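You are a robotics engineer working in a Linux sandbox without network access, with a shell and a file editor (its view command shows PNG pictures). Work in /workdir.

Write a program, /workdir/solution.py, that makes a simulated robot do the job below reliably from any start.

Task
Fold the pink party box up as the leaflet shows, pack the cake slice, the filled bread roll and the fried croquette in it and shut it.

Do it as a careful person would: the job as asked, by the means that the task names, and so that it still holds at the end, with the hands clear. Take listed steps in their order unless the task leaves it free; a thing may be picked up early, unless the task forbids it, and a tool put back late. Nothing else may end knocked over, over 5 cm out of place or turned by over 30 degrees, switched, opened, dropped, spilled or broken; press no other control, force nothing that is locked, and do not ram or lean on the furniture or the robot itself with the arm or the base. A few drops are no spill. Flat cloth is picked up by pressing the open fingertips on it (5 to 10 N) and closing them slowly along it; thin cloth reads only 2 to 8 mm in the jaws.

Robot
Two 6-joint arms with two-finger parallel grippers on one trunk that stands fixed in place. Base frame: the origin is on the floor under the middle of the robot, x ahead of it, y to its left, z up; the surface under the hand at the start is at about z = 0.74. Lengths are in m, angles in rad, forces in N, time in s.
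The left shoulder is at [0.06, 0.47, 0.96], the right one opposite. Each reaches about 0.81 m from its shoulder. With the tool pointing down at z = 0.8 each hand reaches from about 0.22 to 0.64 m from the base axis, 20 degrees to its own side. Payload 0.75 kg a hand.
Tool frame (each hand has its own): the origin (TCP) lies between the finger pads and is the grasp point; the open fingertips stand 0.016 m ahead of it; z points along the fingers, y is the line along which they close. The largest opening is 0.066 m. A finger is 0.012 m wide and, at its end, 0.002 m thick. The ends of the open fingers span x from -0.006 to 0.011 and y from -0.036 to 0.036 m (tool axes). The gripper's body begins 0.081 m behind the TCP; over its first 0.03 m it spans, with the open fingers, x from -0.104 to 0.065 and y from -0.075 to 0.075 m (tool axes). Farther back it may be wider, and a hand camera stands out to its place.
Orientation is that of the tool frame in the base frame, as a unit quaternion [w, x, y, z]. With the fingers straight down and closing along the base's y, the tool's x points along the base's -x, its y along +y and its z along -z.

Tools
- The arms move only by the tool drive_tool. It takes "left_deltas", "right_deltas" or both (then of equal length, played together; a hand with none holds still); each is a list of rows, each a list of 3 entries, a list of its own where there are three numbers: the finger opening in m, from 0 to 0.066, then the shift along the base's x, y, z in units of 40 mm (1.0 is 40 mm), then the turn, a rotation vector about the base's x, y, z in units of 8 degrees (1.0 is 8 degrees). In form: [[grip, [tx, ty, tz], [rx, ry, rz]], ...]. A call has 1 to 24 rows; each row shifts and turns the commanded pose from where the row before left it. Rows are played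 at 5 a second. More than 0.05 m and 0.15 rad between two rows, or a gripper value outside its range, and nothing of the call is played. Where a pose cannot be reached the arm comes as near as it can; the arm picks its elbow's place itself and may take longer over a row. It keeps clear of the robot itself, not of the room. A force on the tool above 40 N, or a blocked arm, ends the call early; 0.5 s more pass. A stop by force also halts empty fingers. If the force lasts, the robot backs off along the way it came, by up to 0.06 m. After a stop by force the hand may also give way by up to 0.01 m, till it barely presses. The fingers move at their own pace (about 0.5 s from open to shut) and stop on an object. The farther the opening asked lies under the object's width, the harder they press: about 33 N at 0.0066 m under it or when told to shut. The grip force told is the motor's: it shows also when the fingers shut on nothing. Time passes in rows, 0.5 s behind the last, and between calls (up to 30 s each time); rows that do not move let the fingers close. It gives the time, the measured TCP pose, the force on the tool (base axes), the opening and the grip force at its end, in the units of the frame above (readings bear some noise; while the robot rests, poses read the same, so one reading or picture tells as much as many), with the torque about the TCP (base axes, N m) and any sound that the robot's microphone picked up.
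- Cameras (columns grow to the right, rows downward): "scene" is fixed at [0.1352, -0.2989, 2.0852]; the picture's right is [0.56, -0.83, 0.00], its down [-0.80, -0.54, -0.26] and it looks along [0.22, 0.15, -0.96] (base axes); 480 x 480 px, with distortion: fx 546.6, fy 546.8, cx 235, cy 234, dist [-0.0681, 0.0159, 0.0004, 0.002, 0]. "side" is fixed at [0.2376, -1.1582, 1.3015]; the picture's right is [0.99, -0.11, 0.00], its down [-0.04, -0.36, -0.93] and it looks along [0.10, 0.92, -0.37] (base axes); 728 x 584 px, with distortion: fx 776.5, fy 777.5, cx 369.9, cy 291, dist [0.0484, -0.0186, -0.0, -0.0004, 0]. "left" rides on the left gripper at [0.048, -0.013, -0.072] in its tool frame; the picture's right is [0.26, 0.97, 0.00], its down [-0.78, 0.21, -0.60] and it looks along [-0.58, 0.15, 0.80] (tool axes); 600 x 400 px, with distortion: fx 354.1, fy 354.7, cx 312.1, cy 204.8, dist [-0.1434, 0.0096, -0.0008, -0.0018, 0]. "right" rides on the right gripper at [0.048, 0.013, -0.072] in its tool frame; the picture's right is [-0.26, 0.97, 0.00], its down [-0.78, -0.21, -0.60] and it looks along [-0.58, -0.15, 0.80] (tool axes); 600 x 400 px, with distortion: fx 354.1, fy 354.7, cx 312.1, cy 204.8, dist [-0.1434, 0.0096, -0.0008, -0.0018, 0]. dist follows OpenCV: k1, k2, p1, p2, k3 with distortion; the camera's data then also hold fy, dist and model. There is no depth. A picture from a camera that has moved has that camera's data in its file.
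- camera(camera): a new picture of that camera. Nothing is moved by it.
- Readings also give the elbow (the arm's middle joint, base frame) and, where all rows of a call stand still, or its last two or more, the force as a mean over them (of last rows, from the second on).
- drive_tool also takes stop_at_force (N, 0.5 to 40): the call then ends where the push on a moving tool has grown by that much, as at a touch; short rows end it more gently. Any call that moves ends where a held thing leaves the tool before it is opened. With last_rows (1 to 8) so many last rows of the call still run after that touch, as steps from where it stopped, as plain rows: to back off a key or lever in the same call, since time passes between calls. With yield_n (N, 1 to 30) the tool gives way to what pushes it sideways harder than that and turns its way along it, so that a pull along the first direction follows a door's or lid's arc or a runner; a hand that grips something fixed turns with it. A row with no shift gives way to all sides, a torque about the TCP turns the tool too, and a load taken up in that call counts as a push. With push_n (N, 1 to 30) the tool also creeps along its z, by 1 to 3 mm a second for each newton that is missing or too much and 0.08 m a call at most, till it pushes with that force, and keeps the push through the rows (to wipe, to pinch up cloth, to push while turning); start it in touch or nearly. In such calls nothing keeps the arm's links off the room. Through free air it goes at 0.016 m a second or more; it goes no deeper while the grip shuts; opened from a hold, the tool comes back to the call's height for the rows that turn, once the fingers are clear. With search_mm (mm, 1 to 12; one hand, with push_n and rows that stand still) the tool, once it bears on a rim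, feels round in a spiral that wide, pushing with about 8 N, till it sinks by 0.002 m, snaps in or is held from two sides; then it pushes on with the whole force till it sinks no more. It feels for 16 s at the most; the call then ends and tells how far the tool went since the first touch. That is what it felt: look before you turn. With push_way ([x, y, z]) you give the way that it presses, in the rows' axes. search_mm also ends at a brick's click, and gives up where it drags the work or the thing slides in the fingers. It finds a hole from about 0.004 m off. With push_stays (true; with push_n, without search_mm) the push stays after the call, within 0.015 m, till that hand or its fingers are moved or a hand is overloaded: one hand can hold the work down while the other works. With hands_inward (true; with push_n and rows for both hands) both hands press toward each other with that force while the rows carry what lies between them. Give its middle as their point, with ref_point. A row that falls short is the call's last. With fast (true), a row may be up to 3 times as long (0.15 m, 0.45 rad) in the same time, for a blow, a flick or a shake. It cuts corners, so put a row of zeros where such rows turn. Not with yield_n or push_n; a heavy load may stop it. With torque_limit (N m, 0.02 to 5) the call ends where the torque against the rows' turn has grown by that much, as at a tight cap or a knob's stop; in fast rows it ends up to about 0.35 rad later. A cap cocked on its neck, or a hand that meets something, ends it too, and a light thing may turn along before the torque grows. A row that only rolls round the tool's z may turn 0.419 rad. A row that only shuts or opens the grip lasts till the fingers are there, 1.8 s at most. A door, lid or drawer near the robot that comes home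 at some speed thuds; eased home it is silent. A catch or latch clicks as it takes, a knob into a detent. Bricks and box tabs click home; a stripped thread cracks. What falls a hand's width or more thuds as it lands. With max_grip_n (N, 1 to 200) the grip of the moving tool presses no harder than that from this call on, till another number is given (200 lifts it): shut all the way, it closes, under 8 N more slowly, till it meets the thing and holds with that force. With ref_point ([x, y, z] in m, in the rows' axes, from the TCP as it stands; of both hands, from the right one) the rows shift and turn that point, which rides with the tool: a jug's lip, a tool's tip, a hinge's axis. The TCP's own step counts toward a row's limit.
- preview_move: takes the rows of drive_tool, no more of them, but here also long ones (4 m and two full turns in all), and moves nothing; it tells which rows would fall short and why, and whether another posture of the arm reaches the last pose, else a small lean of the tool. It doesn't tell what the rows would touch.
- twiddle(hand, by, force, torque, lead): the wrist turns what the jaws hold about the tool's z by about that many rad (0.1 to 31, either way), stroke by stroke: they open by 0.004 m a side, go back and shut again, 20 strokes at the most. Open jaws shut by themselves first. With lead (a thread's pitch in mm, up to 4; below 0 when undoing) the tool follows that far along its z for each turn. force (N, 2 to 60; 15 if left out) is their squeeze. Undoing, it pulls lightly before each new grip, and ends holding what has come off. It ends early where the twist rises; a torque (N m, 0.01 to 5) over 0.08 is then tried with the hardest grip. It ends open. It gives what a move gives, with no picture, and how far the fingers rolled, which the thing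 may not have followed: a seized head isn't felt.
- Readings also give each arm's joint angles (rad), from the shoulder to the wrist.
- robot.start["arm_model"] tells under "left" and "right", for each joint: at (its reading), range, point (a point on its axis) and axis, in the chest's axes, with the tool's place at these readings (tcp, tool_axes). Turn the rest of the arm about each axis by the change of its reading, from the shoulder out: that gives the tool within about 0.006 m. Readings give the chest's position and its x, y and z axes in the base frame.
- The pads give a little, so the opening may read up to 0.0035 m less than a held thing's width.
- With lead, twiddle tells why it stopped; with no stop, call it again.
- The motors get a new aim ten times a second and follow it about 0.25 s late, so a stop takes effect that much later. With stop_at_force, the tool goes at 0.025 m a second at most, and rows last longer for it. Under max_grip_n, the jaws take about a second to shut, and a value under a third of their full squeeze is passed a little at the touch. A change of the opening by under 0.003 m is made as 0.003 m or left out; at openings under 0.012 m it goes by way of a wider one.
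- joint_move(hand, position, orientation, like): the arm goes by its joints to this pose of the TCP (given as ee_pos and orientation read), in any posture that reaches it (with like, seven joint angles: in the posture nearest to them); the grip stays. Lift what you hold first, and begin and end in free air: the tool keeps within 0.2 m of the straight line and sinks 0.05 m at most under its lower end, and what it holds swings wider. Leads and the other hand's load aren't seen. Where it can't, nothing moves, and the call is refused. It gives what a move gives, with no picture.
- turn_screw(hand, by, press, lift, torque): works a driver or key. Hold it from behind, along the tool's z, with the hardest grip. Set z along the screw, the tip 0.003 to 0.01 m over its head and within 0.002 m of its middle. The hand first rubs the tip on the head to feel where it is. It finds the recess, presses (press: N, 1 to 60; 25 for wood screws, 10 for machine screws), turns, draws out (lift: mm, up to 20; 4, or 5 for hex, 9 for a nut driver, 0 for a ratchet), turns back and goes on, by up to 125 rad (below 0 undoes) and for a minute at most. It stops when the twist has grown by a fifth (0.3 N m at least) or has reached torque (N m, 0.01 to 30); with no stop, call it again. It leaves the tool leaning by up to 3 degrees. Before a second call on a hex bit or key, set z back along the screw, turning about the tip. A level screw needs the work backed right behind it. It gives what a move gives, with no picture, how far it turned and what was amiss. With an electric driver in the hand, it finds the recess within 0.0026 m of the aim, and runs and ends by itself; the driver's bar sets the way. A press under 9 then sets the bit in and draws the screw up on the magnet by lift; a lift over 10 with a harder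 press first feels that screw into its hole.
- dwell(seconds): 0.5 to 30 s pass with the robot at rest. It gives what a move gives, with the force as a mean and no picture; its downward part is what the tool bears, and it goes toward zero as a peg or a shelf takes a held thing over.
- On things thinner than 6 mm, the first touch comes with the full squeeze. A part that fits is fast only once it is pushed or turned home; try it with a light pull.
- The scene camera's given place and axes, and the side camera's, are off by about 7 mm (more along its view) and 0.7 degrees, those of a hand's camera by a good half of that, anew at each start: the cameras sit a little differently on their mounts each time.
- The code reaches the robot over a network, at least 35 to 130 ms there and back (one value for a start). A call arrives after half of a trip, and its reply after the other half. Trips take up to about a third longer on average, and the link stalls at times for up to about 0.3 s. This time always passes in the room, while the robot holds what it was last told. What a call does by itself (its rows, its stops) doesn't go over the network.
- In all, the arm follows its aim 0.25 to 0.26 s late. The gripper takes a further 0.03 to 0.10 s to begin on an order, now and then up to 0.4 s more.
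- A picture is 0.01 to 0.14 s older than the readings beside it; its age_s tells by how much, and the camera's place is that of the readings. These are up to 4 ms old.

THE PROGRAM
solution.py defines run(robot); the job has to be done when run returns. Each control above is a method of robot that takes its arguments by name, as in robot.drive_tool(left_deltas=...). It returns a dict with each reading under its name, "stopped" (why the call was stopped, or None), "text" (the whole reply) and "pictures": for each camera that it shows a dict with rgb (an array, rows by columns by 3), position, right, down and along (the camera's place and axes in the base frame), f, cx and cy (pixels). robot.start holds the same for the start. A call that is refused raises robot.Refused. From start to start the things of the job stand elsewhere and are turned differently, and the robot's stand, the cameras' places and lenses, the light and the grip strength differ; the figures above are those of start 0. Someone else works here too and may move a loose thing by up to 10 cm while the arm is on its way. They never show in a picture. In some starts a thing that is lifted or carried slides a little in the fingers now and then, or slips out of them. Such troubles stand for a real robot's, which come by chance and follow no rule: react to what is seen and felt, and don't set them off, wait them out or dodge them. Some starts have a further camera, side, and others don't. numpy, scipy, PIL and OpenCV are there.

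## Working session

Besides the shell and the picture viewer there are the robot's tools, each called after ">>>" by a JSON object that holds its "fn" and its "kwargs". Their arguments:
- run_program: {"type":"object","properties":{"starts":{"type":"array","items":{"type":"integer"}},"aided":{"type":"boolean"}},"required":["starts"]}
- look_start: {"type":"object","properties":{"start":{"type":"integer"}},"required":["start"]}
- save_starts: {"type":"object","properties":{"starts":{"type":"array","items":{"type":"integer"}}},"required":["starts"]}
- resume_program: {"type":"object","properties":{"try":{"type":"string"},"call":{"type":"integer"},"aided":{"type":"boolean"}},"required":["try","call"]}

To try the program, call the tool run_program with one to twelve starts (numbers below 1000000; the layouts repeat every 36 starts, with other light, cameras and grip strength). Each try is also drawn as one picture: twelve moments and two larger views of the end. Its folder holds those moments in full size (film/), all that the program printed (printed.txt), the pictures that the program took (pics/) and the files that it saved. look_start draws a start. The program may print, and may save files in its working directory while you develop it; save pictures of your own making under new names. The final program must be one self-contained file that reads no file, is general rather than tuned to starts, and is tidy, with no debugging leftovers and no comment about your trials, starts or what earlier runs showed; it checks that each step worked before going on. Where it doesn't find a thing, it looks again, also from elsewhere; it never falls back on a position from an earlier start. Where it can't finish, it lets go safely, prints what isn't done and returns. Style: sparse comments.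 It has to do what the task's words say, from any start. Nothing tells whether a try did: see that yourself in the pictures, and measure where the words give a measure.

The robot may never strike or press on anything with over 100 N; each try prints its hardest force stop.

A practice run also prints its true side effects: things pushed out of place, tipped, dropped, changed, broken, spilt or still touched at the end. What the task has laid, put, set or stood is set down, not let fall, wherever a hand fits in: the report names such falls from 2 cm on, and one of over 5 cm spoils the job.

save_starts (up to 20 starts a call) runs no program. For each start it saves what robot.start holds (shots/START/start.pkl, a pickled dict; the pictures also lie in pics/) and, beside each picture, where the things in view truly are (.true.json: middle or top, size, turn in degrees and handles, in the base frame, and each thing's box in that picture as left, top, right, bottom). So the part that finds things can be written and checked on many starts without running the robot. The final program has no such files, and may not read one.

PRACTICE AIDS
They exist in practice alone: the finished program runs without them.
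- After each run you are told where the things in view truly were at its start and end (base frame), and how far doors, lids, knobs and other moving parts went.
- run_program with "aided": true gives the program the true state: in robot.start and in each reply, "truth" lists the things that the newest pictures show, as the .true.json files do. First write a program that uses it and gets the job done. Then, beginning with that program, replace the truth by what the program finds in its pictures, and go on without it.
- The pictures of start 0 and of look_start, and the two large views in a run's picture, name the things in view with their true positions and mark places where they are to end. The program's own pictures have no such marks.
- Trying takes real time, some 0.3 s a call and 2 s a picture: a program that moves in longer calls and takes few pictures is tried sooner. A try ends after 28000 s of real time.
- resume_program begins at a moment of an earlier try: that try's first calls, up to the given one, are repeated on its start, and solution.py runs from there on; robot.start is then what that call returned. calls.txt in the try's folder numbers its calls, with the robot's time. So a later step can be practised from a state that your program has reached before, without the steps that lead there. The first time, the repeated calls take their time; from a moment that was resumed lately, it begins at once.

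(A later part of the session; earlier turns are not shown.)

```bash
cd /workdir; cat dev/core.py dev/model.py
```

```text
import numpy as np, cv2
from scipy.spatial.transform import Rotation as Rot
D = np.pi / 180
X, Y, Z = np.eye(3)
TABLE = 740.0            # all lengths are in mm
TIP = np.array([2.7, 0, 16.3])      # the point between the fingertips, in the tool frame
OPEN = 66.0


def unit(v):
    v = np.asarray(v, float)
    return v / np.linalg.norm(v)


def rot(axis, deg):
    k = np.cross(np.eye(3), unit(axis))
    return np.eye(3) + np.sin(deg * D) * k + (1 - np.cos(deg * D)) * k @ k


def rotvec(R):
    return Rot.from_matrix(R).as_rotvec()


def turn(v):
    return Rot.from_rotvec(v).as_matrix()


def frame(z, y):
    z = unit(z)
    y = unit(y - z * (y @ z))
    return np.column_stack([np.cross(y, z), y, z])


def sin(deg):
    return np.sin(deg * D)


def cos(deg):
    return np.cos(deg * D)


def wrap(deg):
    return (deg + 180) % 360 - 180


JOINTS = [0, 1, 3, 4, 5, 6]


class Kinematics:
    """Six joints to the point between the fingertips, and back."""

    def __init__(self, model, chest):
        self.at = np.array(model['at'])[JOINTS]
        self.range = np.array(model['range'])[JOINTS]
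        self.points = (np.array(model['point'])[JOINTS] + chest) * 1000
        self.axes = np.array([unit(a) for a in np.array(model['axis'])[JOINTS]])
        u, _, v = np.linalg.svd(np.array(model['tool_axes']).T)
        self.R = u @ v
        self.tip = (np.array(model['tcp']) + chest) * 1000 + self.R @ TIP
        self.shoulder, elbow, wrist = self.points[[1, 2, 4]]
        self.upper, self.fore = np.linalg.norm(elbow - self.shoulder), np.linalg.norm(wrist - elbow)
        self.hand = self.R.T @ (self.tip - wrist)
        self.angles = self.arm_angles(wrist)

    def forward(self, q):
        R, t, A, P = np.eye(3), np.zeros(3), [], []
        for axis, point, Ri in zip(self.axes, self.points, turn(self.axes * (q - self.at)[:, None])):
            A.append(R @ axis)
            P.append(R @ point + t)
            t, R = t + R @ (point - Ri @ point), R @ Ri
        p = R @ self.tip + t
        return p, R @ self.R, np.vstack([np.cross(A, p - np.array(P)).T, np.transpose(A)])

    def reach(self, p, R):
        return np.linalg.norm(p - R @ self.hand - self.shoulder)

    def arm_angles(self, wrist):
        d = wrist - self.shoulder
        a, b, c = self.upper, self.fore, min(np.linalg.norm(d), self.upper + self.fore - 1)
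        rise = np.arctan2(d[2], np.hypot(d[0], d[1])) + np.arccos((a * a + c * c - b * b) / (2 * a * c))
        return np.array([np.arctan2(d[1], d[0]) * self.axes[0, 2], -rise, -np.arccos((a * a + b * b - c * c) / (2 * a * b))])

    def inverse(self, p, R, near=None):
        q = self.at.copy()
        q[:3] += self.arm_angles(p - R @ self.hand) - self.angles
        q[3:] = 0
        _, R0, J = self.forward(q)
        roll, pitch, last = J[3:, 3:].T
        B = frame(roll, pitch)
        a, b, c = Rot.from_matrix(B.T @ R @ R0.T @ B).as_euler('ZYZ')
        options = [np.array([a, b, c]), np.array([a + np.pi, -b, c + np.pi])]
        goal = np.zeros(3) if near is None else near[3:]
        options = [goal + (o * [1, 1, np.sign(roll @ last)] - goal + np.pi) % (2 * np.pi) - np.pi for o in options]
        q[3:] = options[0] if near is None else min(options, key=lambda o: np.abs(o - goal).sum())
        for _ in range(2):
            p1, R1, J = self.forward(q)
            J[:3] /= 1000
            step = J.T @ np.linalg.solve(J @ J.T + 1e-5 * np.eye(6), np.r_[(p - p1) / 1000, rotvec(R @ R1.T)])
            q += np.clip(step, -0.02, 0.02)
        return q


class Arm:
    """Turns wanted fingertip poses and forces into rows, allowing for the joints' sag and friction."""
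    FRICTION = np.array([[3, 2, 8.3, 2.5, 2, 5], [0.01, 0.021, 0, 0, 0, 0]]) * 1e-3      # at no reach, and per mm
    SAG = np.array([0, 63, 0, 0, 40, 0]) * 1e-6
    STIFFNESS = np.array([97, 230, 300, 50, 160, 20]) * 1e3

    def __init__(self, start, name):
        self.name = name
        self.kin = Kinematics(start['arm_model'][name], np.array(start['chest position']))
        self.side = np.sign(self.kin.shoulder[1])
        self.offset = np.zeros(6)       # true joint angles less the read ones
        self.bias, self.slack = np.zeros(6), np.zeros(6)
        self.read(start)
        self.grip = min(OPEN, self.width)
        self.resync()

    def read(self, reply):
        w, x, y, z = reply[self.name + '_orientation']
        R = Rot.from_quat([x, y, z, w]).as_matrix()
        tip = np.array(reply[self.name + '_ee_pos']) * 1000 + R @ TIP
        self.q = self.kin.inverse(tip, R, np.array(reply[self.name + '_joint angles'])[JOINTS]) + self.offset
        self.tip, self.R, _ = self.kin.forward(self.q)
        self.force = np.array(reply[self.name + '_wrist_force'])
        self.width = reply[self.name + '_grip_width'] * 1000

    def resync(self):
        self.aim_q, self.loaded_q, self.push = self.q.copy(), self.q.copy(), np.zeros(3)
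        self.command = self.kin.forward(self.q + self.SAG * self.kin.forward(self.q)[2][2] - self.bias - self.offset)[:2]

    def correct(self, offset):
        change, self.offset = offset - self.offset, offset.copy()
        self.q, self.aim_q, self.loaded_q = self.q + change, self.aim_q + change, self.loaded_q + change
        self.tip, self.R, _ = self.kin.forward(self.q)

    def aim(self):
        return self.kin.forward(self.aim_q)[:2]

    def upright(self, p, R, rest, near):
        """The joints at the rest pose, with the hand stood up from this pose without a spin."""
        q, tilt = self.kin.inverse(p, R, near), np.cross(R[:, 2], -Z)
        for t in (0.25, 0.5, 0.75, 1):
            q = self.kin.inverse(p + (rest - p) * t, turn(tilt / np.sinc(np.arccos(-R[2, 2]) / np.pi) * t) @ R, q)
        return np.clip(q, self.kin.range[:, 0] + 0.3, self.kin.range[:, 1] - 0.3)

    def row(self, p, R, grip, push):
        q = np.clip(self.kin.inverse(p, R, self.aim_q), self.kin.range[:, 0] + 0.03, self.kin.range[:, 1] - 0.03)
        J = self.kin.forward(q)[2]
        loaded = q + push @ J[:3] / self.STIFFNESS
        self.slack = np.clip(self.slack + (loaded - self.loaded_q) / 0.002, -1, 1)
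        self.aim_q, self.loaded_q, self.grip, self.push = q, loaded, grip, push
        p1, R1, _ = self.kin.forward(loaded + self.SAG * J[2] - self.bias - self.offset + [1, abs(J[2, 1])] @ self.FRICTION * self.slack)
        p0, R0 = self.command
        shift, spin = p1 - p0 - (R1 - R0) @ TIP, rotvec(R1 @ R0.T)
        k = max(1, np.linalg.norm(shift) / 49.5, np.linalg.norm(spin) / 0.149)
        R1 = turn(spin / k) @ R0
        self.command = p0 + shift / k + (R1 - R0) @ TIP, R1
        return [float(np.clip(grip, 0, OPEN)) / 1000, list(shift / k / 40), list(spin / k / (8 * D))]


def at(p=None, R=None, grip=None, push=(0, 0, 0), step=None):
    """A waypoint; what is None stays as it was. step is the longest shift of a row on the way there."""
    return p, R, grip, np.array(push, float), step


class Motion:
    def __init__(self, robot, start):
        self.robot = robot
        self.left, self.right = Arm(start, 'left'), Arm(start, 'right')

    def go(self, ways, step=30, hold=0, free=False, **options):
        """Play waypoints, {arm: [...]}, in step. After a free move the rest error trims later moves."""
        count = max(map(len, ways.values()))
        now = {a: (*a.aim(), a.grip, a.push) for a in ways}
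        rows = {a: [] for a in ways}
        for i in range(count):
            goal, n = {}, 1
            for a, way in ways.items():
                p, R, grip, push = now[a]
                if i < len(way):
                    new = [old if v is None else v for v, old in zip(way[i], (*now[a], step))]
                    n = max(n, np.linalg.norm(new[0] - p) / new[4], np.linalg.norm(rotvec(new[1] @ R.T)) / (7.5 * D),
                            np.linalg.norm(new[3] - push) / 5)
                goal[a] = tuple(new[:4]) if i < len(way) else now[a]
            n = int(np.ceil(n - 1e-3))
            for a in ways:
                (p, R, grip, push), (p1, R1, grip1, push1) = now[a], goal[a]
                spin = rotvec(R1 @ R.T)
                rows[a] += [a.row(p + (p1 - p) * t, turn(spin * t) @ R, grip + (grip1 - grip) * t, push + (push1 - push) * t)
                            for t in np.arange(1, n + 1) / n]
            now = goal
        for a in ways:
            rows[a] += [[rows[a][-1][0], [0, 0, 0], [0, 0, 0]]] * hold
        for part in np.array_split(np.arange(len(rows[a])), -(-len(rows[a]) // 24)):
            reply = self.drive(**{a.name + '_deltas': rows[a][part[0]:part[-1] + 1] for a in ways}, **options)
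            upset = reply['stopped'] or ('out of reach' if 'out of reach' in reply['text'] else None)
            if upset:
                break
        for a in (self.left, self.right):
            a.read(reply)
        for a in ways:
            a.error = a.tip - now[a][0]
            if upset:
                a.resync()
            elif free:
                a.bias += 0.8 * (a.q - a.aim_q)
                a.aim_q, a.loaded_q = a.q.copy(), a.q.copy()
        return upset

    def drive(self, **arguments):
        return self.robot.drive_tool(**arguments)

    def travel(self, goals, height):
        """Free move, {arm: (p, R, grip) or None}: up to that height, by way of the arm's upright rest pose, and down to p."""
        ways, spins = {}, {}
        for a, goal in goals.items():
            rest = np.array([370, 225 * a.side, TABLE + max(height, 120)])
            p0, R0 = a.aim()
            spins[a] = [a.upright(p0, R0, rest, a.aim_q)] * 2
            ways[a] = [at(np.r_[p0[:2], max(p0[2], TABLE + height)], step=25), at(rest, a.kin.forward(spins[a][0])[1])], []
            if goal:
                p, R, grip = goal
                spins[a][1] = a.upright(p, R, rest, None)
                ways[a][1].extend([at(np.r_[p[:2], max(p[2], TABLE + height)], R, grip), at(p, step=25)])
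        n = 1 + int(max(abs(q1 - q0).max() for q0, q1 in spins.values()) / 1.5)
        for a, (q0, q1) in spins.items():
            ways[a] = ways[a][0] + [at(R=a.kin.forward(q)[1]) for q in np.linspace(q0, q1, n + 1)[1:]] + ways[a][1]
        return self.go(ways, step=40, free=True)
def mirrored(half):
    return half + [(-x, y) for x, y in half[::-1]]


def blank_panels():
    """name: (parent, a point of the crease, the way away from it, outline), in the flat blank's axes."""
    panels = {
        'base': (None, None, None, mirrored([(81.5, -66.6), (81.5, 66.7)])),
        'front': ('base', (0, -66.6), (0, -1), mirrored([(80.5, -124.5), (80.5, -66.6)])),
        'top': ('front', (0, -124.5), (0, -1), mirrored([(79.5, -131.5), (79.5, -124.5)])),
        'inner': ('top', (0, -131.5), (0, -1), mirrored([(28, -188), (29, -190.5), (63, -190.5), (64, -188), (78, -188), (79, -131.5)])),
        'back': ('base', (0, 66.7), (0, 1), mirrored([(80.5, 66.7), (80.5, 124.6)])),
        'lid': ('back', (0, 124.6), (0, 1), mirrored([(77.2, 124.6), (77.2, 247.1)])),
        'flap': ('lid', (0, 247.1), (0, 1), mirrored([(72, 247.1), (59, 296.7)]))}
    for s in (-1, 1):
        def side(points, e=1):
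            return [(s * x, e * y) for x, y in points]
        panels['side', s] = ('base', (s * 81.5, 0), (s, 0), side([(81.5, -63.2), (139.7, -63.2), (139.7, 63.2), (81.5, 63.2)]))
        panels['wing', s] = ('lid', (s * 77.2, 0), (s, 0),
                             side([(77.2, 128), (96, 138), (111, 151), (122, 166), (127, 183), (127, 219), (77.2, 240)]))
        for e in (-1, 1):
            panels['ear', s, e] = (('side', s), (0, e * 63.2), (0, e),
                                   side([(83.5, 63.2), (139.7, 63.2), (139.7, 104), (129, 122.2), (83.5, 122.2)], e))
    return panels


PANELS = blank_panels()


def panel_frames(angles):
    """Each panel's turn and shift from the flat blank, at these fold angles."""
    frames = {}
    for name, (parent, point, out, _) in PANELS.items():
        if parent is None:
            frames[name] = np.eye(3), np.zeros(3)
            continue
        R0, t0 = frames[parent]
        R, c = rot((out[1], -out[0], 0), angles.get(name, 0)), np.r_[point, 1.5]
        frames[name] = R0 @ R, t0 + R0 @ (c - R @ c)
    return frames


class Pose:
    """Where the blank lies; called with a point in the blank's axes, it gives that point in the base frame."""

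    def __init__(self, x, y, yaw):
        self.c, self.yaw, self.R = np.array([x, y, TABLE]), yaw, rot(Z, yaw)
        self.x, self.y = self.R[:, 0], self.R[:, 1]

    def __call__(self, x, y, z=0):
        return self.c + self.R @ np.array([x, y, z], float)
```

```bash
cd /workdir; cat dev/dbg.py dev/plan.py
```

```text
import pickle, base64, copy
np.set_printoptions(precision=1,suppress=True,linewidth=160)
class Dev(Motion):
    def __init__(s,robot):
        st=pickle.loads(base64.b64decode(STATE)) if STATE else None
        start=dict(robot.start)
        if st: start.update(st['fixed'])
        s.fixed={k:start[k] for k in('arm_model','chest position')}
        super().__init__(robot,start); s.T={}; s.n=0; s.log={}; s.mem={}; s.strict=True; s.angles={}; s.last=start
        if st:
            s.angles=st.get('angles',{}); s.n=st['n']; s.T=st['T']; s.mem=st['mem']
            for a in(s.left,s.right): a.__dict__.update(st[a.name])
        s.note(robot.start)
    def note(s,r):
        s.cur={t['name'].replace('pink party box ','').replace('pink party ',''):t for t in r.get('truth',[])}
        s.T.update(s.cur)
    def keep(s):
        s.log[s.n]=copy.deepcopy(dict(angles=s.angles,n=s.n,T=s.T,mem=s.mem,fixed=s.fixed,**{a.name:{k:v for k,v in a.__dict__.items() if k!='kin'} for a in(s.left,s.right)}))
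    def pic(s,c):
        r=s.robot.camera(camera=c); s.n+=1; s.note(r); s.keep(); return r['pictures'][c]
    def drive(s,**kw):
        r=s.robot.drive_tool(**kw); s.n+=1; s.note(r); s.last=r
        extra=[l for l in r['text'].split('\n') if l and not l.startswith(('time','left_','right_','chest','left joints','right joints'))]
        if extra: print(f'#{s.n} !!',*extra)
        return r
    shown={}
    def fresh(s,n,v):
        if abs(s.shown.get(n,0)-v)<1.5: return False
        s.shown[n]=v; return True
    def ang(s):
        ab=lambda n:''.join(w[0] for w in n.split()) if n!='lid' else 'lid'
        if 'box' not in s.T: return ''
        b=s.T['box']
        return ' '.join(f"{ab(n)}={t['now']:.0f}" for n,t in sorted(s.cur.items()) if 'now' in t and s.fresh(n,t['now']))+f" box={b['centre'][0]*1000:.0f},{b['centre'][1]*1000:.0f},{b['yaw']:.0f}"+(f" t{b['tilt']}" if b['tilt'] else '')
    def go(s,ways,tag=None,**kw):
        r=super().go(ways,**kw)
        for a in(s.left,s.right): a.moment=np.array(s.last[a.name+'_moment'])
        s.keep()
        if r and s.strict: print('stopped in',tag); s.pic('side'); raise SystemExit
        if tag is not None:
            print(f"#{s.n} {tag}",*[f"{a.name[0]}: e={np.round(a.error).astype(int)} F={np.round(a.force).astype(int)} g={a.width:.0f}" for a in ways],'|',s.ang())
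        return r
    def say(s,tag): print(f"#{s.n} {tag} |",s.ang())
    def box(s):
        t=s.T['box']; return Pose(t['centre'][0]*1000,t['centre'][1]*1000,t['yaw'])
def run(robot):
    m=Dev(robot)
    try: job(m)
    except SystemExit: pass
    finally: pickle.dump(m.log,open('state.pkl','wb'))
def tab(m):
    a=[m.T[n]['now'] for n in('front wall','wall top','inner wall')]
    R,t=panel_frames(dict(zip(('front','top','inner'),a)))['inner']
    print('   tab',a,np.round(R@(0,-190.4,1.5)+t,2)[1:],'grip',round(m.right.width,1),m.last['right_grip_force'],m.last.get('sound',''))
PLATFORM = 184.0, 833.0      # front edge and top of the robot's own base plate


def lean(toward, deg):
    return rot(np.cross(Z, toward), deg)


def down(bulk):
    """Fingers down, with the hand's bulky side (tool -x) facing that way."""
    return frame(-Z, np.cross(Z, bulk))


def heading(deg):
    return np.array([cos(deg), sin(deg), 0])


def home(arm, p):
    d = arm.kin.shoulder - p
    return np.arctan2(d[1], d[0]) / D


def pad(R, side, grip=OPEN):
    """From the tip of the finger on that side to the point between the tips."""
    return -np.sign(side @ R[:, 1]) * R[:, 1] * grip / 2


def hand_blocks(grip):
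    """The hand as blocks (x, y and z ranges) about the point between the tips: body first, then fingers."""
    blocks = [(-22, 22, -75, 75, -113, -88), (22, 65, -18, 18, -110, -80), (-104, -55, -22, 22, -145, -108),
              (-55, 30, -30, 30, -150, -113), (-28, 28, -28, 28, -240, -150)]
    for w, y0, y1, z0, z1 in ((12, 1, 11, -25, -12), (17, 3, 17, -38, -25), (22, 4, 24, -52, -38), (26, 5, 31, -88, -52)):
        blocks += [(-w, w, grip / 2 + y0, grip / 2 + y1, z0, z1), (-w, w, -grip / 2 - y1, -grip / 2 - y0, z0, z1)]
    blocks = np.array(blocks, float).reshape(-1, 3, 2)
    return blocks.mean(2), np.diff(blocks)[..., 0] / 2


GRID = np.array([(x, y, z) for x in (-1, 0, 1) for y in (-1, -0.5, 0, 0.5, 1) for z in (-1, 0, 1)])


class Hand:
    def __init__(self, p, R, grip):
        self.p, self.R = p, R
        self.centres, self.halves = hand_blocks(grip)
        self.points = (self.centres[:, None] + self.halves[:, None] * GRID).reshape(-1, 3) @ R.T + p
        self.body = self.points[:5 * len(GRID)]

    def gap(self, points, blocks=slice(None)):
        local = (points - self.p) @ self.R
        local = local[np.linalg.norm(local + 100 * Z, axis=1) < 200]
        d = np.abs(local[:, None] - self.centres[blocks]) - self.halves[blocks]
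        return np.min(np.linalg.norm(np.maximum(d, 0), axis=2) + np.minimum(d.max(2), 0), initial=99)


class Option:
    """One way for an arm to do a step, with the smallest margin (mm) that it leaves."""
    REACH, shared = 592, None

    def __init__(self, arm, poses, cost=0.0, **data):
        self.arm, self.poses, self.cost = arm, poses, cost
        self.__dict__.update(data)
        self.p, self.R = poses[0][:2]

    def rate(self, obstacles, worked, leaflet):
        self.why = 'reach'
        self.margin = min(self.REACH - self.arm.kin.reach(p, R) for p, R, _ in self.poses)
        self.hands, q = [], None
        for p, R, grip in self.poses:
            if self.margin < -15:
                break
            q = self.arm.kin.inverse(p, R, q)
            hand = Hand(p, R, grip)
            self.hands.append(hand)
            m = dict(limit=np.min([q - self.arm.kin.range[:, 0], self.arm.kin.range[:, 1] - q]) / D * 1.5,
                     wrist=q[4] / D - 10, table=hand.body[:, 2].min() - TABLE - 5,
                     platform=np.maximum(hand.points[:, 0] - PLATFORM[0], hand.points[:, 2] - PLATFORM[1]).min() - 10,
                     leaflet=leaflet(hand.points), things=hand.gap(obstacles) + 4, worked=hand.gap(worked, slice(5)))
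            k = min(m, key=m.get)
            if m[k] < self.margin:
                self.margin, self.why = m[k], k
        return self


def worth(margin):
    return min(margin, 20) - max(10 - margin, 0)


def choose(workers, holders):
    """The best pair of rated options that keeps the hands apart."""
    best, pair = -1e9, None
    workers, holders = (sorted((o for o in group if o.margin > -15), key=lambda o: o.cost - worth(o.margin)) for group in (workers, holders))
    for w in workers:
        for h in holders:
            score = worth(w.margin) + worth(h.margin) - w.cost - h.cost
            if score + 20 <= best:
                break
            if w.arm is h.arm or getattr(w, 'line', 0) != getattr(h, 'line', 0):
                continue
            apart = min(min(a.gap(b.points), b.gap(a.points)) for a in w.hands[:w.shared] for b in h.hands)
            if score + worth(apart) > best:
                best, pair, w.apart = score + worth(apart), (w, h), apart
    return pair


def panel_points(box, angles, names):
    clouds = [np.zeros((0, 3))]
    for name, (R, t) in panel_frames(angles).items():
        if name in names:
            outline = np.array(PANELS[name][3])
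            edge = np.vstack([np.linspace(a, b, int(np.linalg.norm(b - a) / 8) + 2) for a, b in zip(outline, np.roll(outline, 1, 0))])
            points = np.vstack([edge, (edge[::2] + outline.mean(0)) / 2])
            clouds.append((np.c_[points, np.full(len(points), 1.5)] @ R.T + t) @ box.R.T + box.c)
    return np.vstack(clouds)
```

```bash
cd /workdir; cat dev/ops.py
```

```text
def leaflet(points):
    return (LEAF - points[:, 0] + 0.5 * (points[:, 2] - TABLE)).min()
LEAF=600


def plan(m, box, workers, holders, worked, states=({},), tag=''):
    """states: fold angles that the worked panels pass through."""
    raised = [n for n, (R, t) in panel_frames(m.angles).items() if R[2, 2] < 0.99 and n not in worked]
    things = panel_points(box, m.angles, raised)
    now = panel_points(box, m.angles, worked)
    swept = np.vstack([panel_points(box, {**m.angles, **s}, worked) for s in states])
    w, h = choose([o.rate(things, now, leaflet) for o in workers], [o.rate(np.vstack([things, swept]), now, leaflet) for o in holders])
    if hasattr(m,'mapping'): raise StopIteration((w,h))
    print('plan', tag, *[f'{o.arm.name} {o.note} m={o.margin:.0f}({o.why})' for o in (w, h)], f'apart={w.apart:.0f}')
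    return w, h


def holds(m, spots):
    """Ways to press on one of these spots with shut fingers."""
    return [Option(a, [(p, lean(heading(home(a, p) + way), deg) @ down(heading(home(a, p) + bulk)), 0)], cost + deg / 10, line=line, note=(line, way, deg, bulk))
            for a in (m.left, m.right) for line, p, cost in spots
            for way, deg in [(0, 10)] + [(way, deg) for way in (-60, -30, 0, 30, 60) for deg in (22, 34)] for bulk in (50, 95, 140, 180, 220, 265, 310)]


def press(m, spots, force):
    m.go({a: [at(p + Z * 5, step=6), at(p - Z * 1, push=-Z * 3, step=3)] for a, p in spots.items()})
    m.go({a: [at(a.tip, push=-Z * force)] for a in spots}, tag='press')


def drag(m, box, goal):
    spots = {m.left: (0, 165, 3), m.right: (0, 15, 3)} if m.angles.get('front') else {m.left: (0, 100, 3), m.right: (0, -100, 3)}
    steps = np.linspace(0, 1, 5)
    path = [Pose(*(box.c + (goal.c - box.c) * t)[:2], box.yaw + wrap(goal.yaw - box.yaw) * t) for t in steps]
    pts = {a: [b(*s) for b in path] for a, s in spots.items()}
    R = {a: lean(heading(home(a, pts[a][2])), 20) @ down(X) for a in spots}
    m.travel({a: (pts[a][0] + Z * 15, R[a], 0) for a in spots}, 85)
    press(m, {a: pts[a][0] for a in spots}, 7)
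    m.go({a: [at(np.r_[p[:2], a.tip[2]], push=-Z * 7 + unit(p - q + 1e-6) * 5, step=10) for q, p in zip(pts[a], pts[a][1:])] + [at(push=-Z * 7)] for a in spots}, tag='drag')
    m.go({a: [at(), at(pts[a][-1] + Z * 20, step=10)] for a in spots}, free=True, tag='up')


def arc(hinge, out, deg, r, t=0):
    """The point r from the crease and t outside the middle of a panel folded by deg."""
    return hinge + (out * cos(deg) + Z * sin(deg)) * r + (out * sin(deg) - Z * cos(deg)) * t


def pushers(m, hinges, out, keys):
    """Ways to push with the pad of the outer finger through keys(hinge)."""
    along = np.cross(Z, out)
    options = []
    for arm in (m.left, m.right):
        for line, hinge, cost in hinges:
            for tilt in (-30, -20, -10, 10, 20, 30):
                for tip_in in (12, 17):
                    for bulk in (-1, 1):
                        R = rot(Z, 12 * np.sign(tilt)) @ lean(along, tilt) @ lean(out, tip_in) @ down(along * bulk)
                        assert R[:, 0] @ out * R[2, 0] > 0
                        options.append(Option(arm, [(p + pad(R, out, g), R, g) for p, g in keys(hinge)], cost + abs(tilt) / 10 + (17 - tip_in) / 3,
                                              hinge=hinge, line=line, REACH=555, note=(line, tilt, tip_in, bulk)))
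    return options


def lift_edge(m, arm, hinge, out, length, top=42, force=11):
    """Lift a panel off the table by the friction on its edge, so that it stays ajar. Gives the felt crease."""
    edge = arc(hinge, out, 0, length, 1.5)
    m.go({arm: [at(edge + out * 10 + Z * 3, step=5), at(edge + out * 10, push=-Z * 2.5, step=3),
                at(edge, push=-Z * 2.5 - out * 3, step=4), at(push=-Z * 2.5 - out * force)]}, tag='edge')
    miss = arm.tip - edge
    felt = out * np.clip(miss @ out + 2, -8, 8) + Z * np.clip(miss[2], -4, 4)
    m.go({arm: [at(push=-Z * k - out * force) for k in (1.2, 0)] +
               [at(arc(hinge, out, a, length, 1.5), push=-out * force) for a in (2, 6, *np.linspace(14, top, 4))]}, tag='lift')
    hinge = hinge + felt
    m.go({arm: [at(arc(hinge, out, top * 0.6, length + 6, 1.5)), at(arc(hinge, out, 0, length + 8, -4), step=8)]}, tag='drop')
    return hinge


def fold_flat(m, arm, hinge, out, length, R, top, hold=15):
    """Lift a panel, get beneath it and fold it over."""
    hinge = lift_edge(m, arm, hinge + pad(R, out) + Z * 6 * abs(R[2, 0]), out, length)
    way = [at(arc(hinge, out, 0, length + 6, 1.5) + Z * 2, step=4), at(arc(hinge, out, 0, length - 1, 1.5) + Z * 2, push=-out * 3, step=4)]
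    way += [at(arc(hinge, out, a, length, 1.5) + R[:, 2] * 12, push=-out * 5) for a in range(18, 72, 9)]
    def over(a, push):
        grip = np.interp(a, (80, 150), (OPEN, 16))
        return at(arc(hinge, out, a, length - 14, 1.5) + pad(R, out, grip - OPEN), grip=grip, push=arc(0, out, a, 0, -push))
    m.go({arm: way + [over(a, np.interp(a, (140, 170), (4, 11))) for a in np.linspace(80, top, 9)]}, hold=hold, tag='top')
    m.go({arm: [over(a, 0) for a in np.linspace(top - 10, 80, 4)] + [at(arc(hinge, out, 72, length - 5, 3)), at(arc(hinge, out, 76, length + 20, 3))]}, tag='back')


def fold_side(m, s, top=167, hold=30):
    box = m.box(); out = box.x * s
    lines = (-45, 0, 45)
    w, h = plan(m, box, pushers(m, [(y, box(s * 81.5, y, 1.5), abs(y) / 20) for y in lines], out, lambda c: [(arc(c, out, 0, 68), OPEN), (arc(c, out, 165, 44), 16)]),
                holds(m, [(y, box(-s * 50, y + d, 3), abs(d) / 5) for y in lines for d in (-20, 0, 20) if abs(y + d) < 50]), [('side', s), ('ear', s, 1), ('ear', s, -1)], [{('side', s): 135}], 'side')
    m.travel({h.arm: (h.p + Z * 15, h.R, 0), w.arm: (w.p + Z * 15, w.R, OPEN)}, 85)
    press(m, {h.arm: h.p}, 20)
    fold_flat(m, w.arm, w.hinge, out, 58.2, w.R, top, hold)
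    m.angles.update({('side', s): 90, ('ear', s, 1): -35, ('ear', s, -1): -35})


def ear_way(box, s, e, R, peak, r=45, grip=40):
    """Waypoints that roll the outer fingertip round an ear's crease, low down so that the side stays upright."""
    u, v = box.x * s, box.y * e
    hinge = box(s * 84, e * 63.2, 17)
    corners = [R @ (k, np.sign(R[:, 1] @ u) * t, 0) for k in (-6, 6) for t in (0, 2)]
    way, p = [], None
    angles = np.linspace(peak, -45, 13)
    for a, b in zip(angles, np.r_[angles[1:], -55]):
        n = u * cos((a + b) / 2) + v * sin((a + b) / 2)
        c = min(corners, key=lambda c: c @ n) * [1, 1, 0]
        if p is None:
            p = hinge + (v * cos(a) - u * sin(a)) * r + n * 1.5 - c
        way.append(at(p + pad(R, u, grip), R, grip, push=-n * (a + 30) / 40))
        p = hinge + rot(Z, (b - a) * s * e) @ (p + c - hinge) - c
    return [at(way[-1][0] + u * 12 - v * 8, R, grip)] + way[::-1]


def fold_ear(m, s, e, peak=140, hold=12):
    box = m.box(); u, v = box.x * s, box.y * e
    options = []
    for arm in (m.left, m.right):
        for tilt in (24, 30):
            for bulk in (-1, 1):
                R = lean(v, tilt) @ down(v * bulk)
                way = ear_way(box, s, e, R, peak)
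                options.append(Option(arm, [way[i][:3] for i in (0, 4, 9, -1)], abs(tilt - 28) / 10, way=way, note=(tilt, bulk)))
    w, h = plan(m, box, options, holds(m, [(0, box(-s * x, -e * y, 3), y / 10) for x in (0, 25, 50) for y in (-20, 0, 20, 40)]),
                [('side', s), ('ear', s, e)], [{('ear', s, e): a} for a in (45, 90, 135)], 'ear')
    m.travel({h.arm: (h.p + Z * 15, h.R, 0), w.arm: w.poses[0]}, 90)
    press(m, {h.arm: h.p}, 20)
    m.pic('side'); m.go({w.arm: w.way}, hold=hold, tag='top')
    m.go({w.arm: [at(p, R, g) for p, R, g, *_ in w.way[-2:-7:-1]] + [at(w.way[-6][0] + Z * 70)]}, tag='back')
    m.angles['ear', s, e] = 85
    if e < 0:
        p = box(s * 83, -25, 42) + pad(w.R, u, 40)
        m.go({w.arm: [at(p + u * 28 + Z * 35), at(p + u * 28), at(p, push=-u * 2, step=8)]}, hold=2, tag='upright')
        m.go({w.arm: [at(p + u * 12, step=8), at(p + u * 12 + Z * 45)]}, tag='off')


def settle(m, goal):
    for _ in range(3):
        box = m.box()
        if np.linalg.norm(box.c - goal.c) < 8 and abs(wrap(box.yaw - goal.yaw)) < 3:
            break
        drag(m, box, goal); m.pic('side')


def on_roll(box, x, angles, r):
    """The point on the inner wall's outer face, r from its crease."""
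    R, t = panel_frames(dict(zip(('front', 'top', 'inner'), angles)))['inner']
    return box(*(R @ (x, -131.5 - r, 0) + t))


def raise_front(m):
    box = m.box(); out = -box.y
    states = [dict(front=70, top=25, inner=25)]
    w, h = plan(m, box, pushers(m, [(0, box(0, -128, 1.5), 0)], out, lambda c: [(arc(c, out, 0, 70), OPEN), (on_roll(box, 0, (70, 25, 25), 45), OPEN)]),
                holds(m, [(0, box(x, y, 3), abs(x) / 10 + y / 10) for x in (-30, 0, 30) for y in (0, 20, 40)]), ['front', 'top', 'inner'], states, 'front')
    m.travel({h.arm: (h.p + Z * 15, h.R, 0), w.arm: (w.p + Z * 15, w.R, OPEN)}, 90)
    press(m, {h.arm: h.p}, 20); m.pic('side')
    arm, R = w.arm, w.R
    hinge = lift_edge(m, arm, w.hinge + pad(R, out) + Z * 6 * abs(R[2, 0]), out, 60, top=52)
    shift = hinge - w.hinge
    way = [at(arc(hinge, out, 0, 66, 1.5) + Z * 2, step=4), at(arc(hinge, out, 0, 58, 1.5) + Z * 2, push=-out * 2, step=4)]
    way += [at(on_roll(box, 0, a, 56.5) + shift + R[:, 2] * 12, push=-out * 2) for a in
            ((3, 10, 10), (8, 15, 15), (15, 19, 19), (25, 22, 22), (37, 24, 24))]
    way += [at(on_roll(box, 0, a, 44) + shift, push=-out * 2) for a in ((50, 25, 25), (62, 26, 26), (72, 27, 27), (82, 28, 28))]
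    m.go({arm: way}, hold=2, tag='top')
    m.go({arm: [at(on_roll(box, 0, a, 44) + shift) for a in ((62, 22, 22), (45, 16, 16))] + [at(on_roll(box, 0, (30, 10, 10), 70) + shift + Z * 20)]}, tag='back')
    m.angles.update(front=41, top=11, inner=10)


def roll_way(box, R, r=43):
    out = -box.y
    way = []
    for front, curl in ((35, 16), (48, 28), (60, 40), (69, 50), (75, 62), (79, 76), (82, 90), (85, 104), (87, 118), (89, 132), (90, 146), (90, 160), (90, 172)):
        a, total = (front, curl / 2, curl / 2), front + curl
        p = on_roll(box, 0, a, 56.5) - Z * 17 + out * 9 if total < 112 else on_roll(box, 0, a, r) + out * 2 * (total < 180) + Z * 6 * abs(R[2, 0])
        grip = min(OPEN, (box(0, -68, 0) - p) @ out + np.interp(total, (185, 215), (24, 0)) if total > 170 else OPEN)
        way.append(at(p - pad(R, out, grip), R, grip, push=arc(0, out, min(total, 190), 0, -np.interp(total, (60, 180, 230), (1, 4, 3)))))
    return [at(way[0][0] + out * 20, R, OPEN)] + way


def roll_front(m):
    box = m.box()
    options = []
    for arm in (m.left, m.right):
        for tilt in (-20, -10, 0, 10, 20):
            for bulk in (-1, 1):
                R = lean(box.x, tilt) @ down(box.x * bulk)
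                way = roll_way(box, R)
                options.append(Option(arm, [way[i][:3] for i in (0, 8, -1)], abs(tilt) / 10, way=way, note=(tilt, bulk), REACH=570))
    w, h = plan(m, box, options, holds(m, [(0, box(x, y, 3), abs(x) / 10 + y / 10) for x in (-30, 0, 30) for y in (20, 35, 50)]),
                ['front', 'top', 'inner', ('ear', 1, -1), ('ear', -1, -1)], [dict(front=90, top=45, inner=45)], 'roll')
    m.travel({h.arm: (h.p + Z * 15, h.R, 0), w.arm: w.poses[0]}, 125)
    press(m, {h.arm: h.p}, 20); m.pic('side')
    for a, b in ((0, 5), (5, 7), (7, 8), (8, 9), (9, 10), (10, 12), (12, 14)):
        m.go({w.arm: w.way[a:b]}, tag=f'roll{b}'); m.pic('side')
    for f in (8, 15):
        m.go({w.arm: [at(box(0, -63, 26), grip=0)]}, hold=6, max_grip_n=f, tag='squeeze')
    m.go({w.arm: [at(grip=30)]}, hold=3, max_grip_n=200, tag='open'); m.pic('side'); m.say('')


def fold_wing(m, s, top=165, hold=25):
    box = m.box(); out = box.x * s
    w, h = plan(m, box, pushers(m, [(0, box(s * 77.2, 201, 1.5), 0)], out, lambda c: [(arc(c, out, 0, 60), OPEN), (arc(c, out, 165, 36), 16)]),
                holds(m, [(0, box(-s * x, 201 + d, 3), abs(d) / 5 + (55 - x) / 10) for x in (40, 55) for d in (-20, 0, 20)]), [('wing', s)], [{('wing', s): 135}], 'wing')
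    m.travel({h.arm: (h.p + Z * 15, h.R, 0), w.arm: (w.p + Z * 15, w.R, OPEN)}, 85)
    press(m, {h.arm: h.p}, 20)
    fold_flat(m, w.arm, w.hinge, out, 49.8, w.R, top, hold)
    m.angles['wing', s] = 95


def fold_flap(m, top=172, hold=25):
    box = m.box(); out = box.y
    w, h = plan(m, box, pushers(m, [(x, box(x, 247.1, 1.5), abs(x) / 20) for x in (-30, 0, 30)], out, lambda c: [(arc(c, out, 0, 60), OPEN), (arc(c, out, 165, 36), 16)]),
                holds(m, [(x, box(x + d, y, 3), abs(d) / 5) for x in (-30, 0, 30) for d in (-15, 0, 15) for y in (135, 150)]), ['flap'], [{'flap': 135}], 'flap')
    m.travel({h.arm: (h.p + Z * 15, h.R, 0), w.arm: (w.p + Z * 15, w.R, OPEN)}, 85)
    press(m, {h.arm: h.p}, 20)
    fold_flat(m, w.arm, w.hinge, out, 49.6, w.R, top, hold)
    m.angles['flap'] = 70


def on_lid(box, x, angles, r, inside=0):
    R, t = panel_frames(dict(zip(('back', 'lid'), angles)))['lid']
    return box(*(R @ (x, 124.6 + r, inside) + t))


def low_corner(R):
    return min((R @ (x, y, 0) for x in (-6, 6) for y in (-2, 2)), key=lambda c: c[2])


LID = ['back', 'lid', 'flap', ('wing', 1), ('wing', -1)]


def shut_lid(m):
    box = m.box(); out = box.y
    arm, other = m.left, m.right
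    R2 = lean(-out, 36) @ down(box.x)
    spot = box(0, -63, 61) - low_corner(R2) * [0, 1, 1]
    way = [at(on_lid(box, -72, a, 68, 26), lean(-out, sum(a) * 0.38) @ down(out), 0) for a in ((0, 0), (10, 4), (25, 8), (45, 12), (66, 12))]
    m.travel({other: (spot + Z * 15, R2, 0), arm: (*way[0][:2], 36)}, 90)
    press(m, {other: spot}, 16); m.pic('side')
    m.go({arm: [at(grip=0)]}, hold=5, max_grip_n=6, tag='pinch')
    m.go({arm: way}, step=15, hold=20, tag='raise'); m.pic('side')
    m.go({arm: [way[-2], at(grip=30)]}, hold=3, max_grip_n=200, tag='let go')
    m.go({arm: [at(arm.tip + way[-2][1][:, 2] * -70)]}, tag='out'); m.pic('side'); m.say('')


def shut_lid2(m):
    box = m.box(); out = box.y
    arm, other = m.left, m.right
    R = lean(out, 38) @ down(box.x)
    shift = pad(R, -out)
    under = -Z * 30 - out * 4 + shift
    x = 0
    m.travel({arm: (on_lid(box, x, (25, 0), 124) + under + out * 25, R, OPEN)}, 210)
    m.go({arm: [at(on_lid(box, x, a, 124) + under, push=-out * 1.5) for a in ((25, 5), (45, 5), (62, 10))]}, tag='up'); m.pic('side')
    def way(path):
        return [at(on_lid(box, x, a, 50 / sin(max(a[1], 58))) + arc(0, out, sum(a), 0, 1.5) + shift, push=arc(0, out, sum(a), 0, -1.5)) for a in path]
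    m.go({arm: way(((70, 10), (85, 14), (90, 25)))}, tag='25'); m.pic('side')
    m.go({arm: way(((90, 40), (90, 53)))}, tag='53'); m.pic('side')
    m.go({other: [at(other.tip), at(other.tip + Z * 5 - out * 2, step=3), at(box(0, -105, 80))]}, tag='off'); m.pic('side')
    m.go({arm: way(((90, 61),)), other: [at(box(0, -105, 125)), at(box(0, -70, 135))]}, tag='61'); m.pic('side')
    for p, a in (((-60, 105), 61), ((-48, 92), 61), ((-50, 76), 72)):
        m.go({other: [at(box(0, *p) - out * 3, push=out * 2, step=8)], arm: way([(90, a)])}, tag=f'tuck{p}'); m.pic('side')
    m.go({other: [at(box(0, -100, 92))]}, tag='off'); m.pic('side')
    for path in (((90, 80),), ((90, 90),)):
        m.go({arm: way(path)}, tag=f'{path[-1]}'); m.pic('side')
    m.go({arm: [at(push=-Z * 8)]}, hold=20, tag='home'); m.pic('side')
    m.go({arm: [at(arm.tip + Z * 90 + out * 10, step=10)]}, tag='up'); m.pic('side'); m.say('')
    m.go({arm: [at()]}, hold=22, tag='wait'); m.pic('scene'); m.say('')
```

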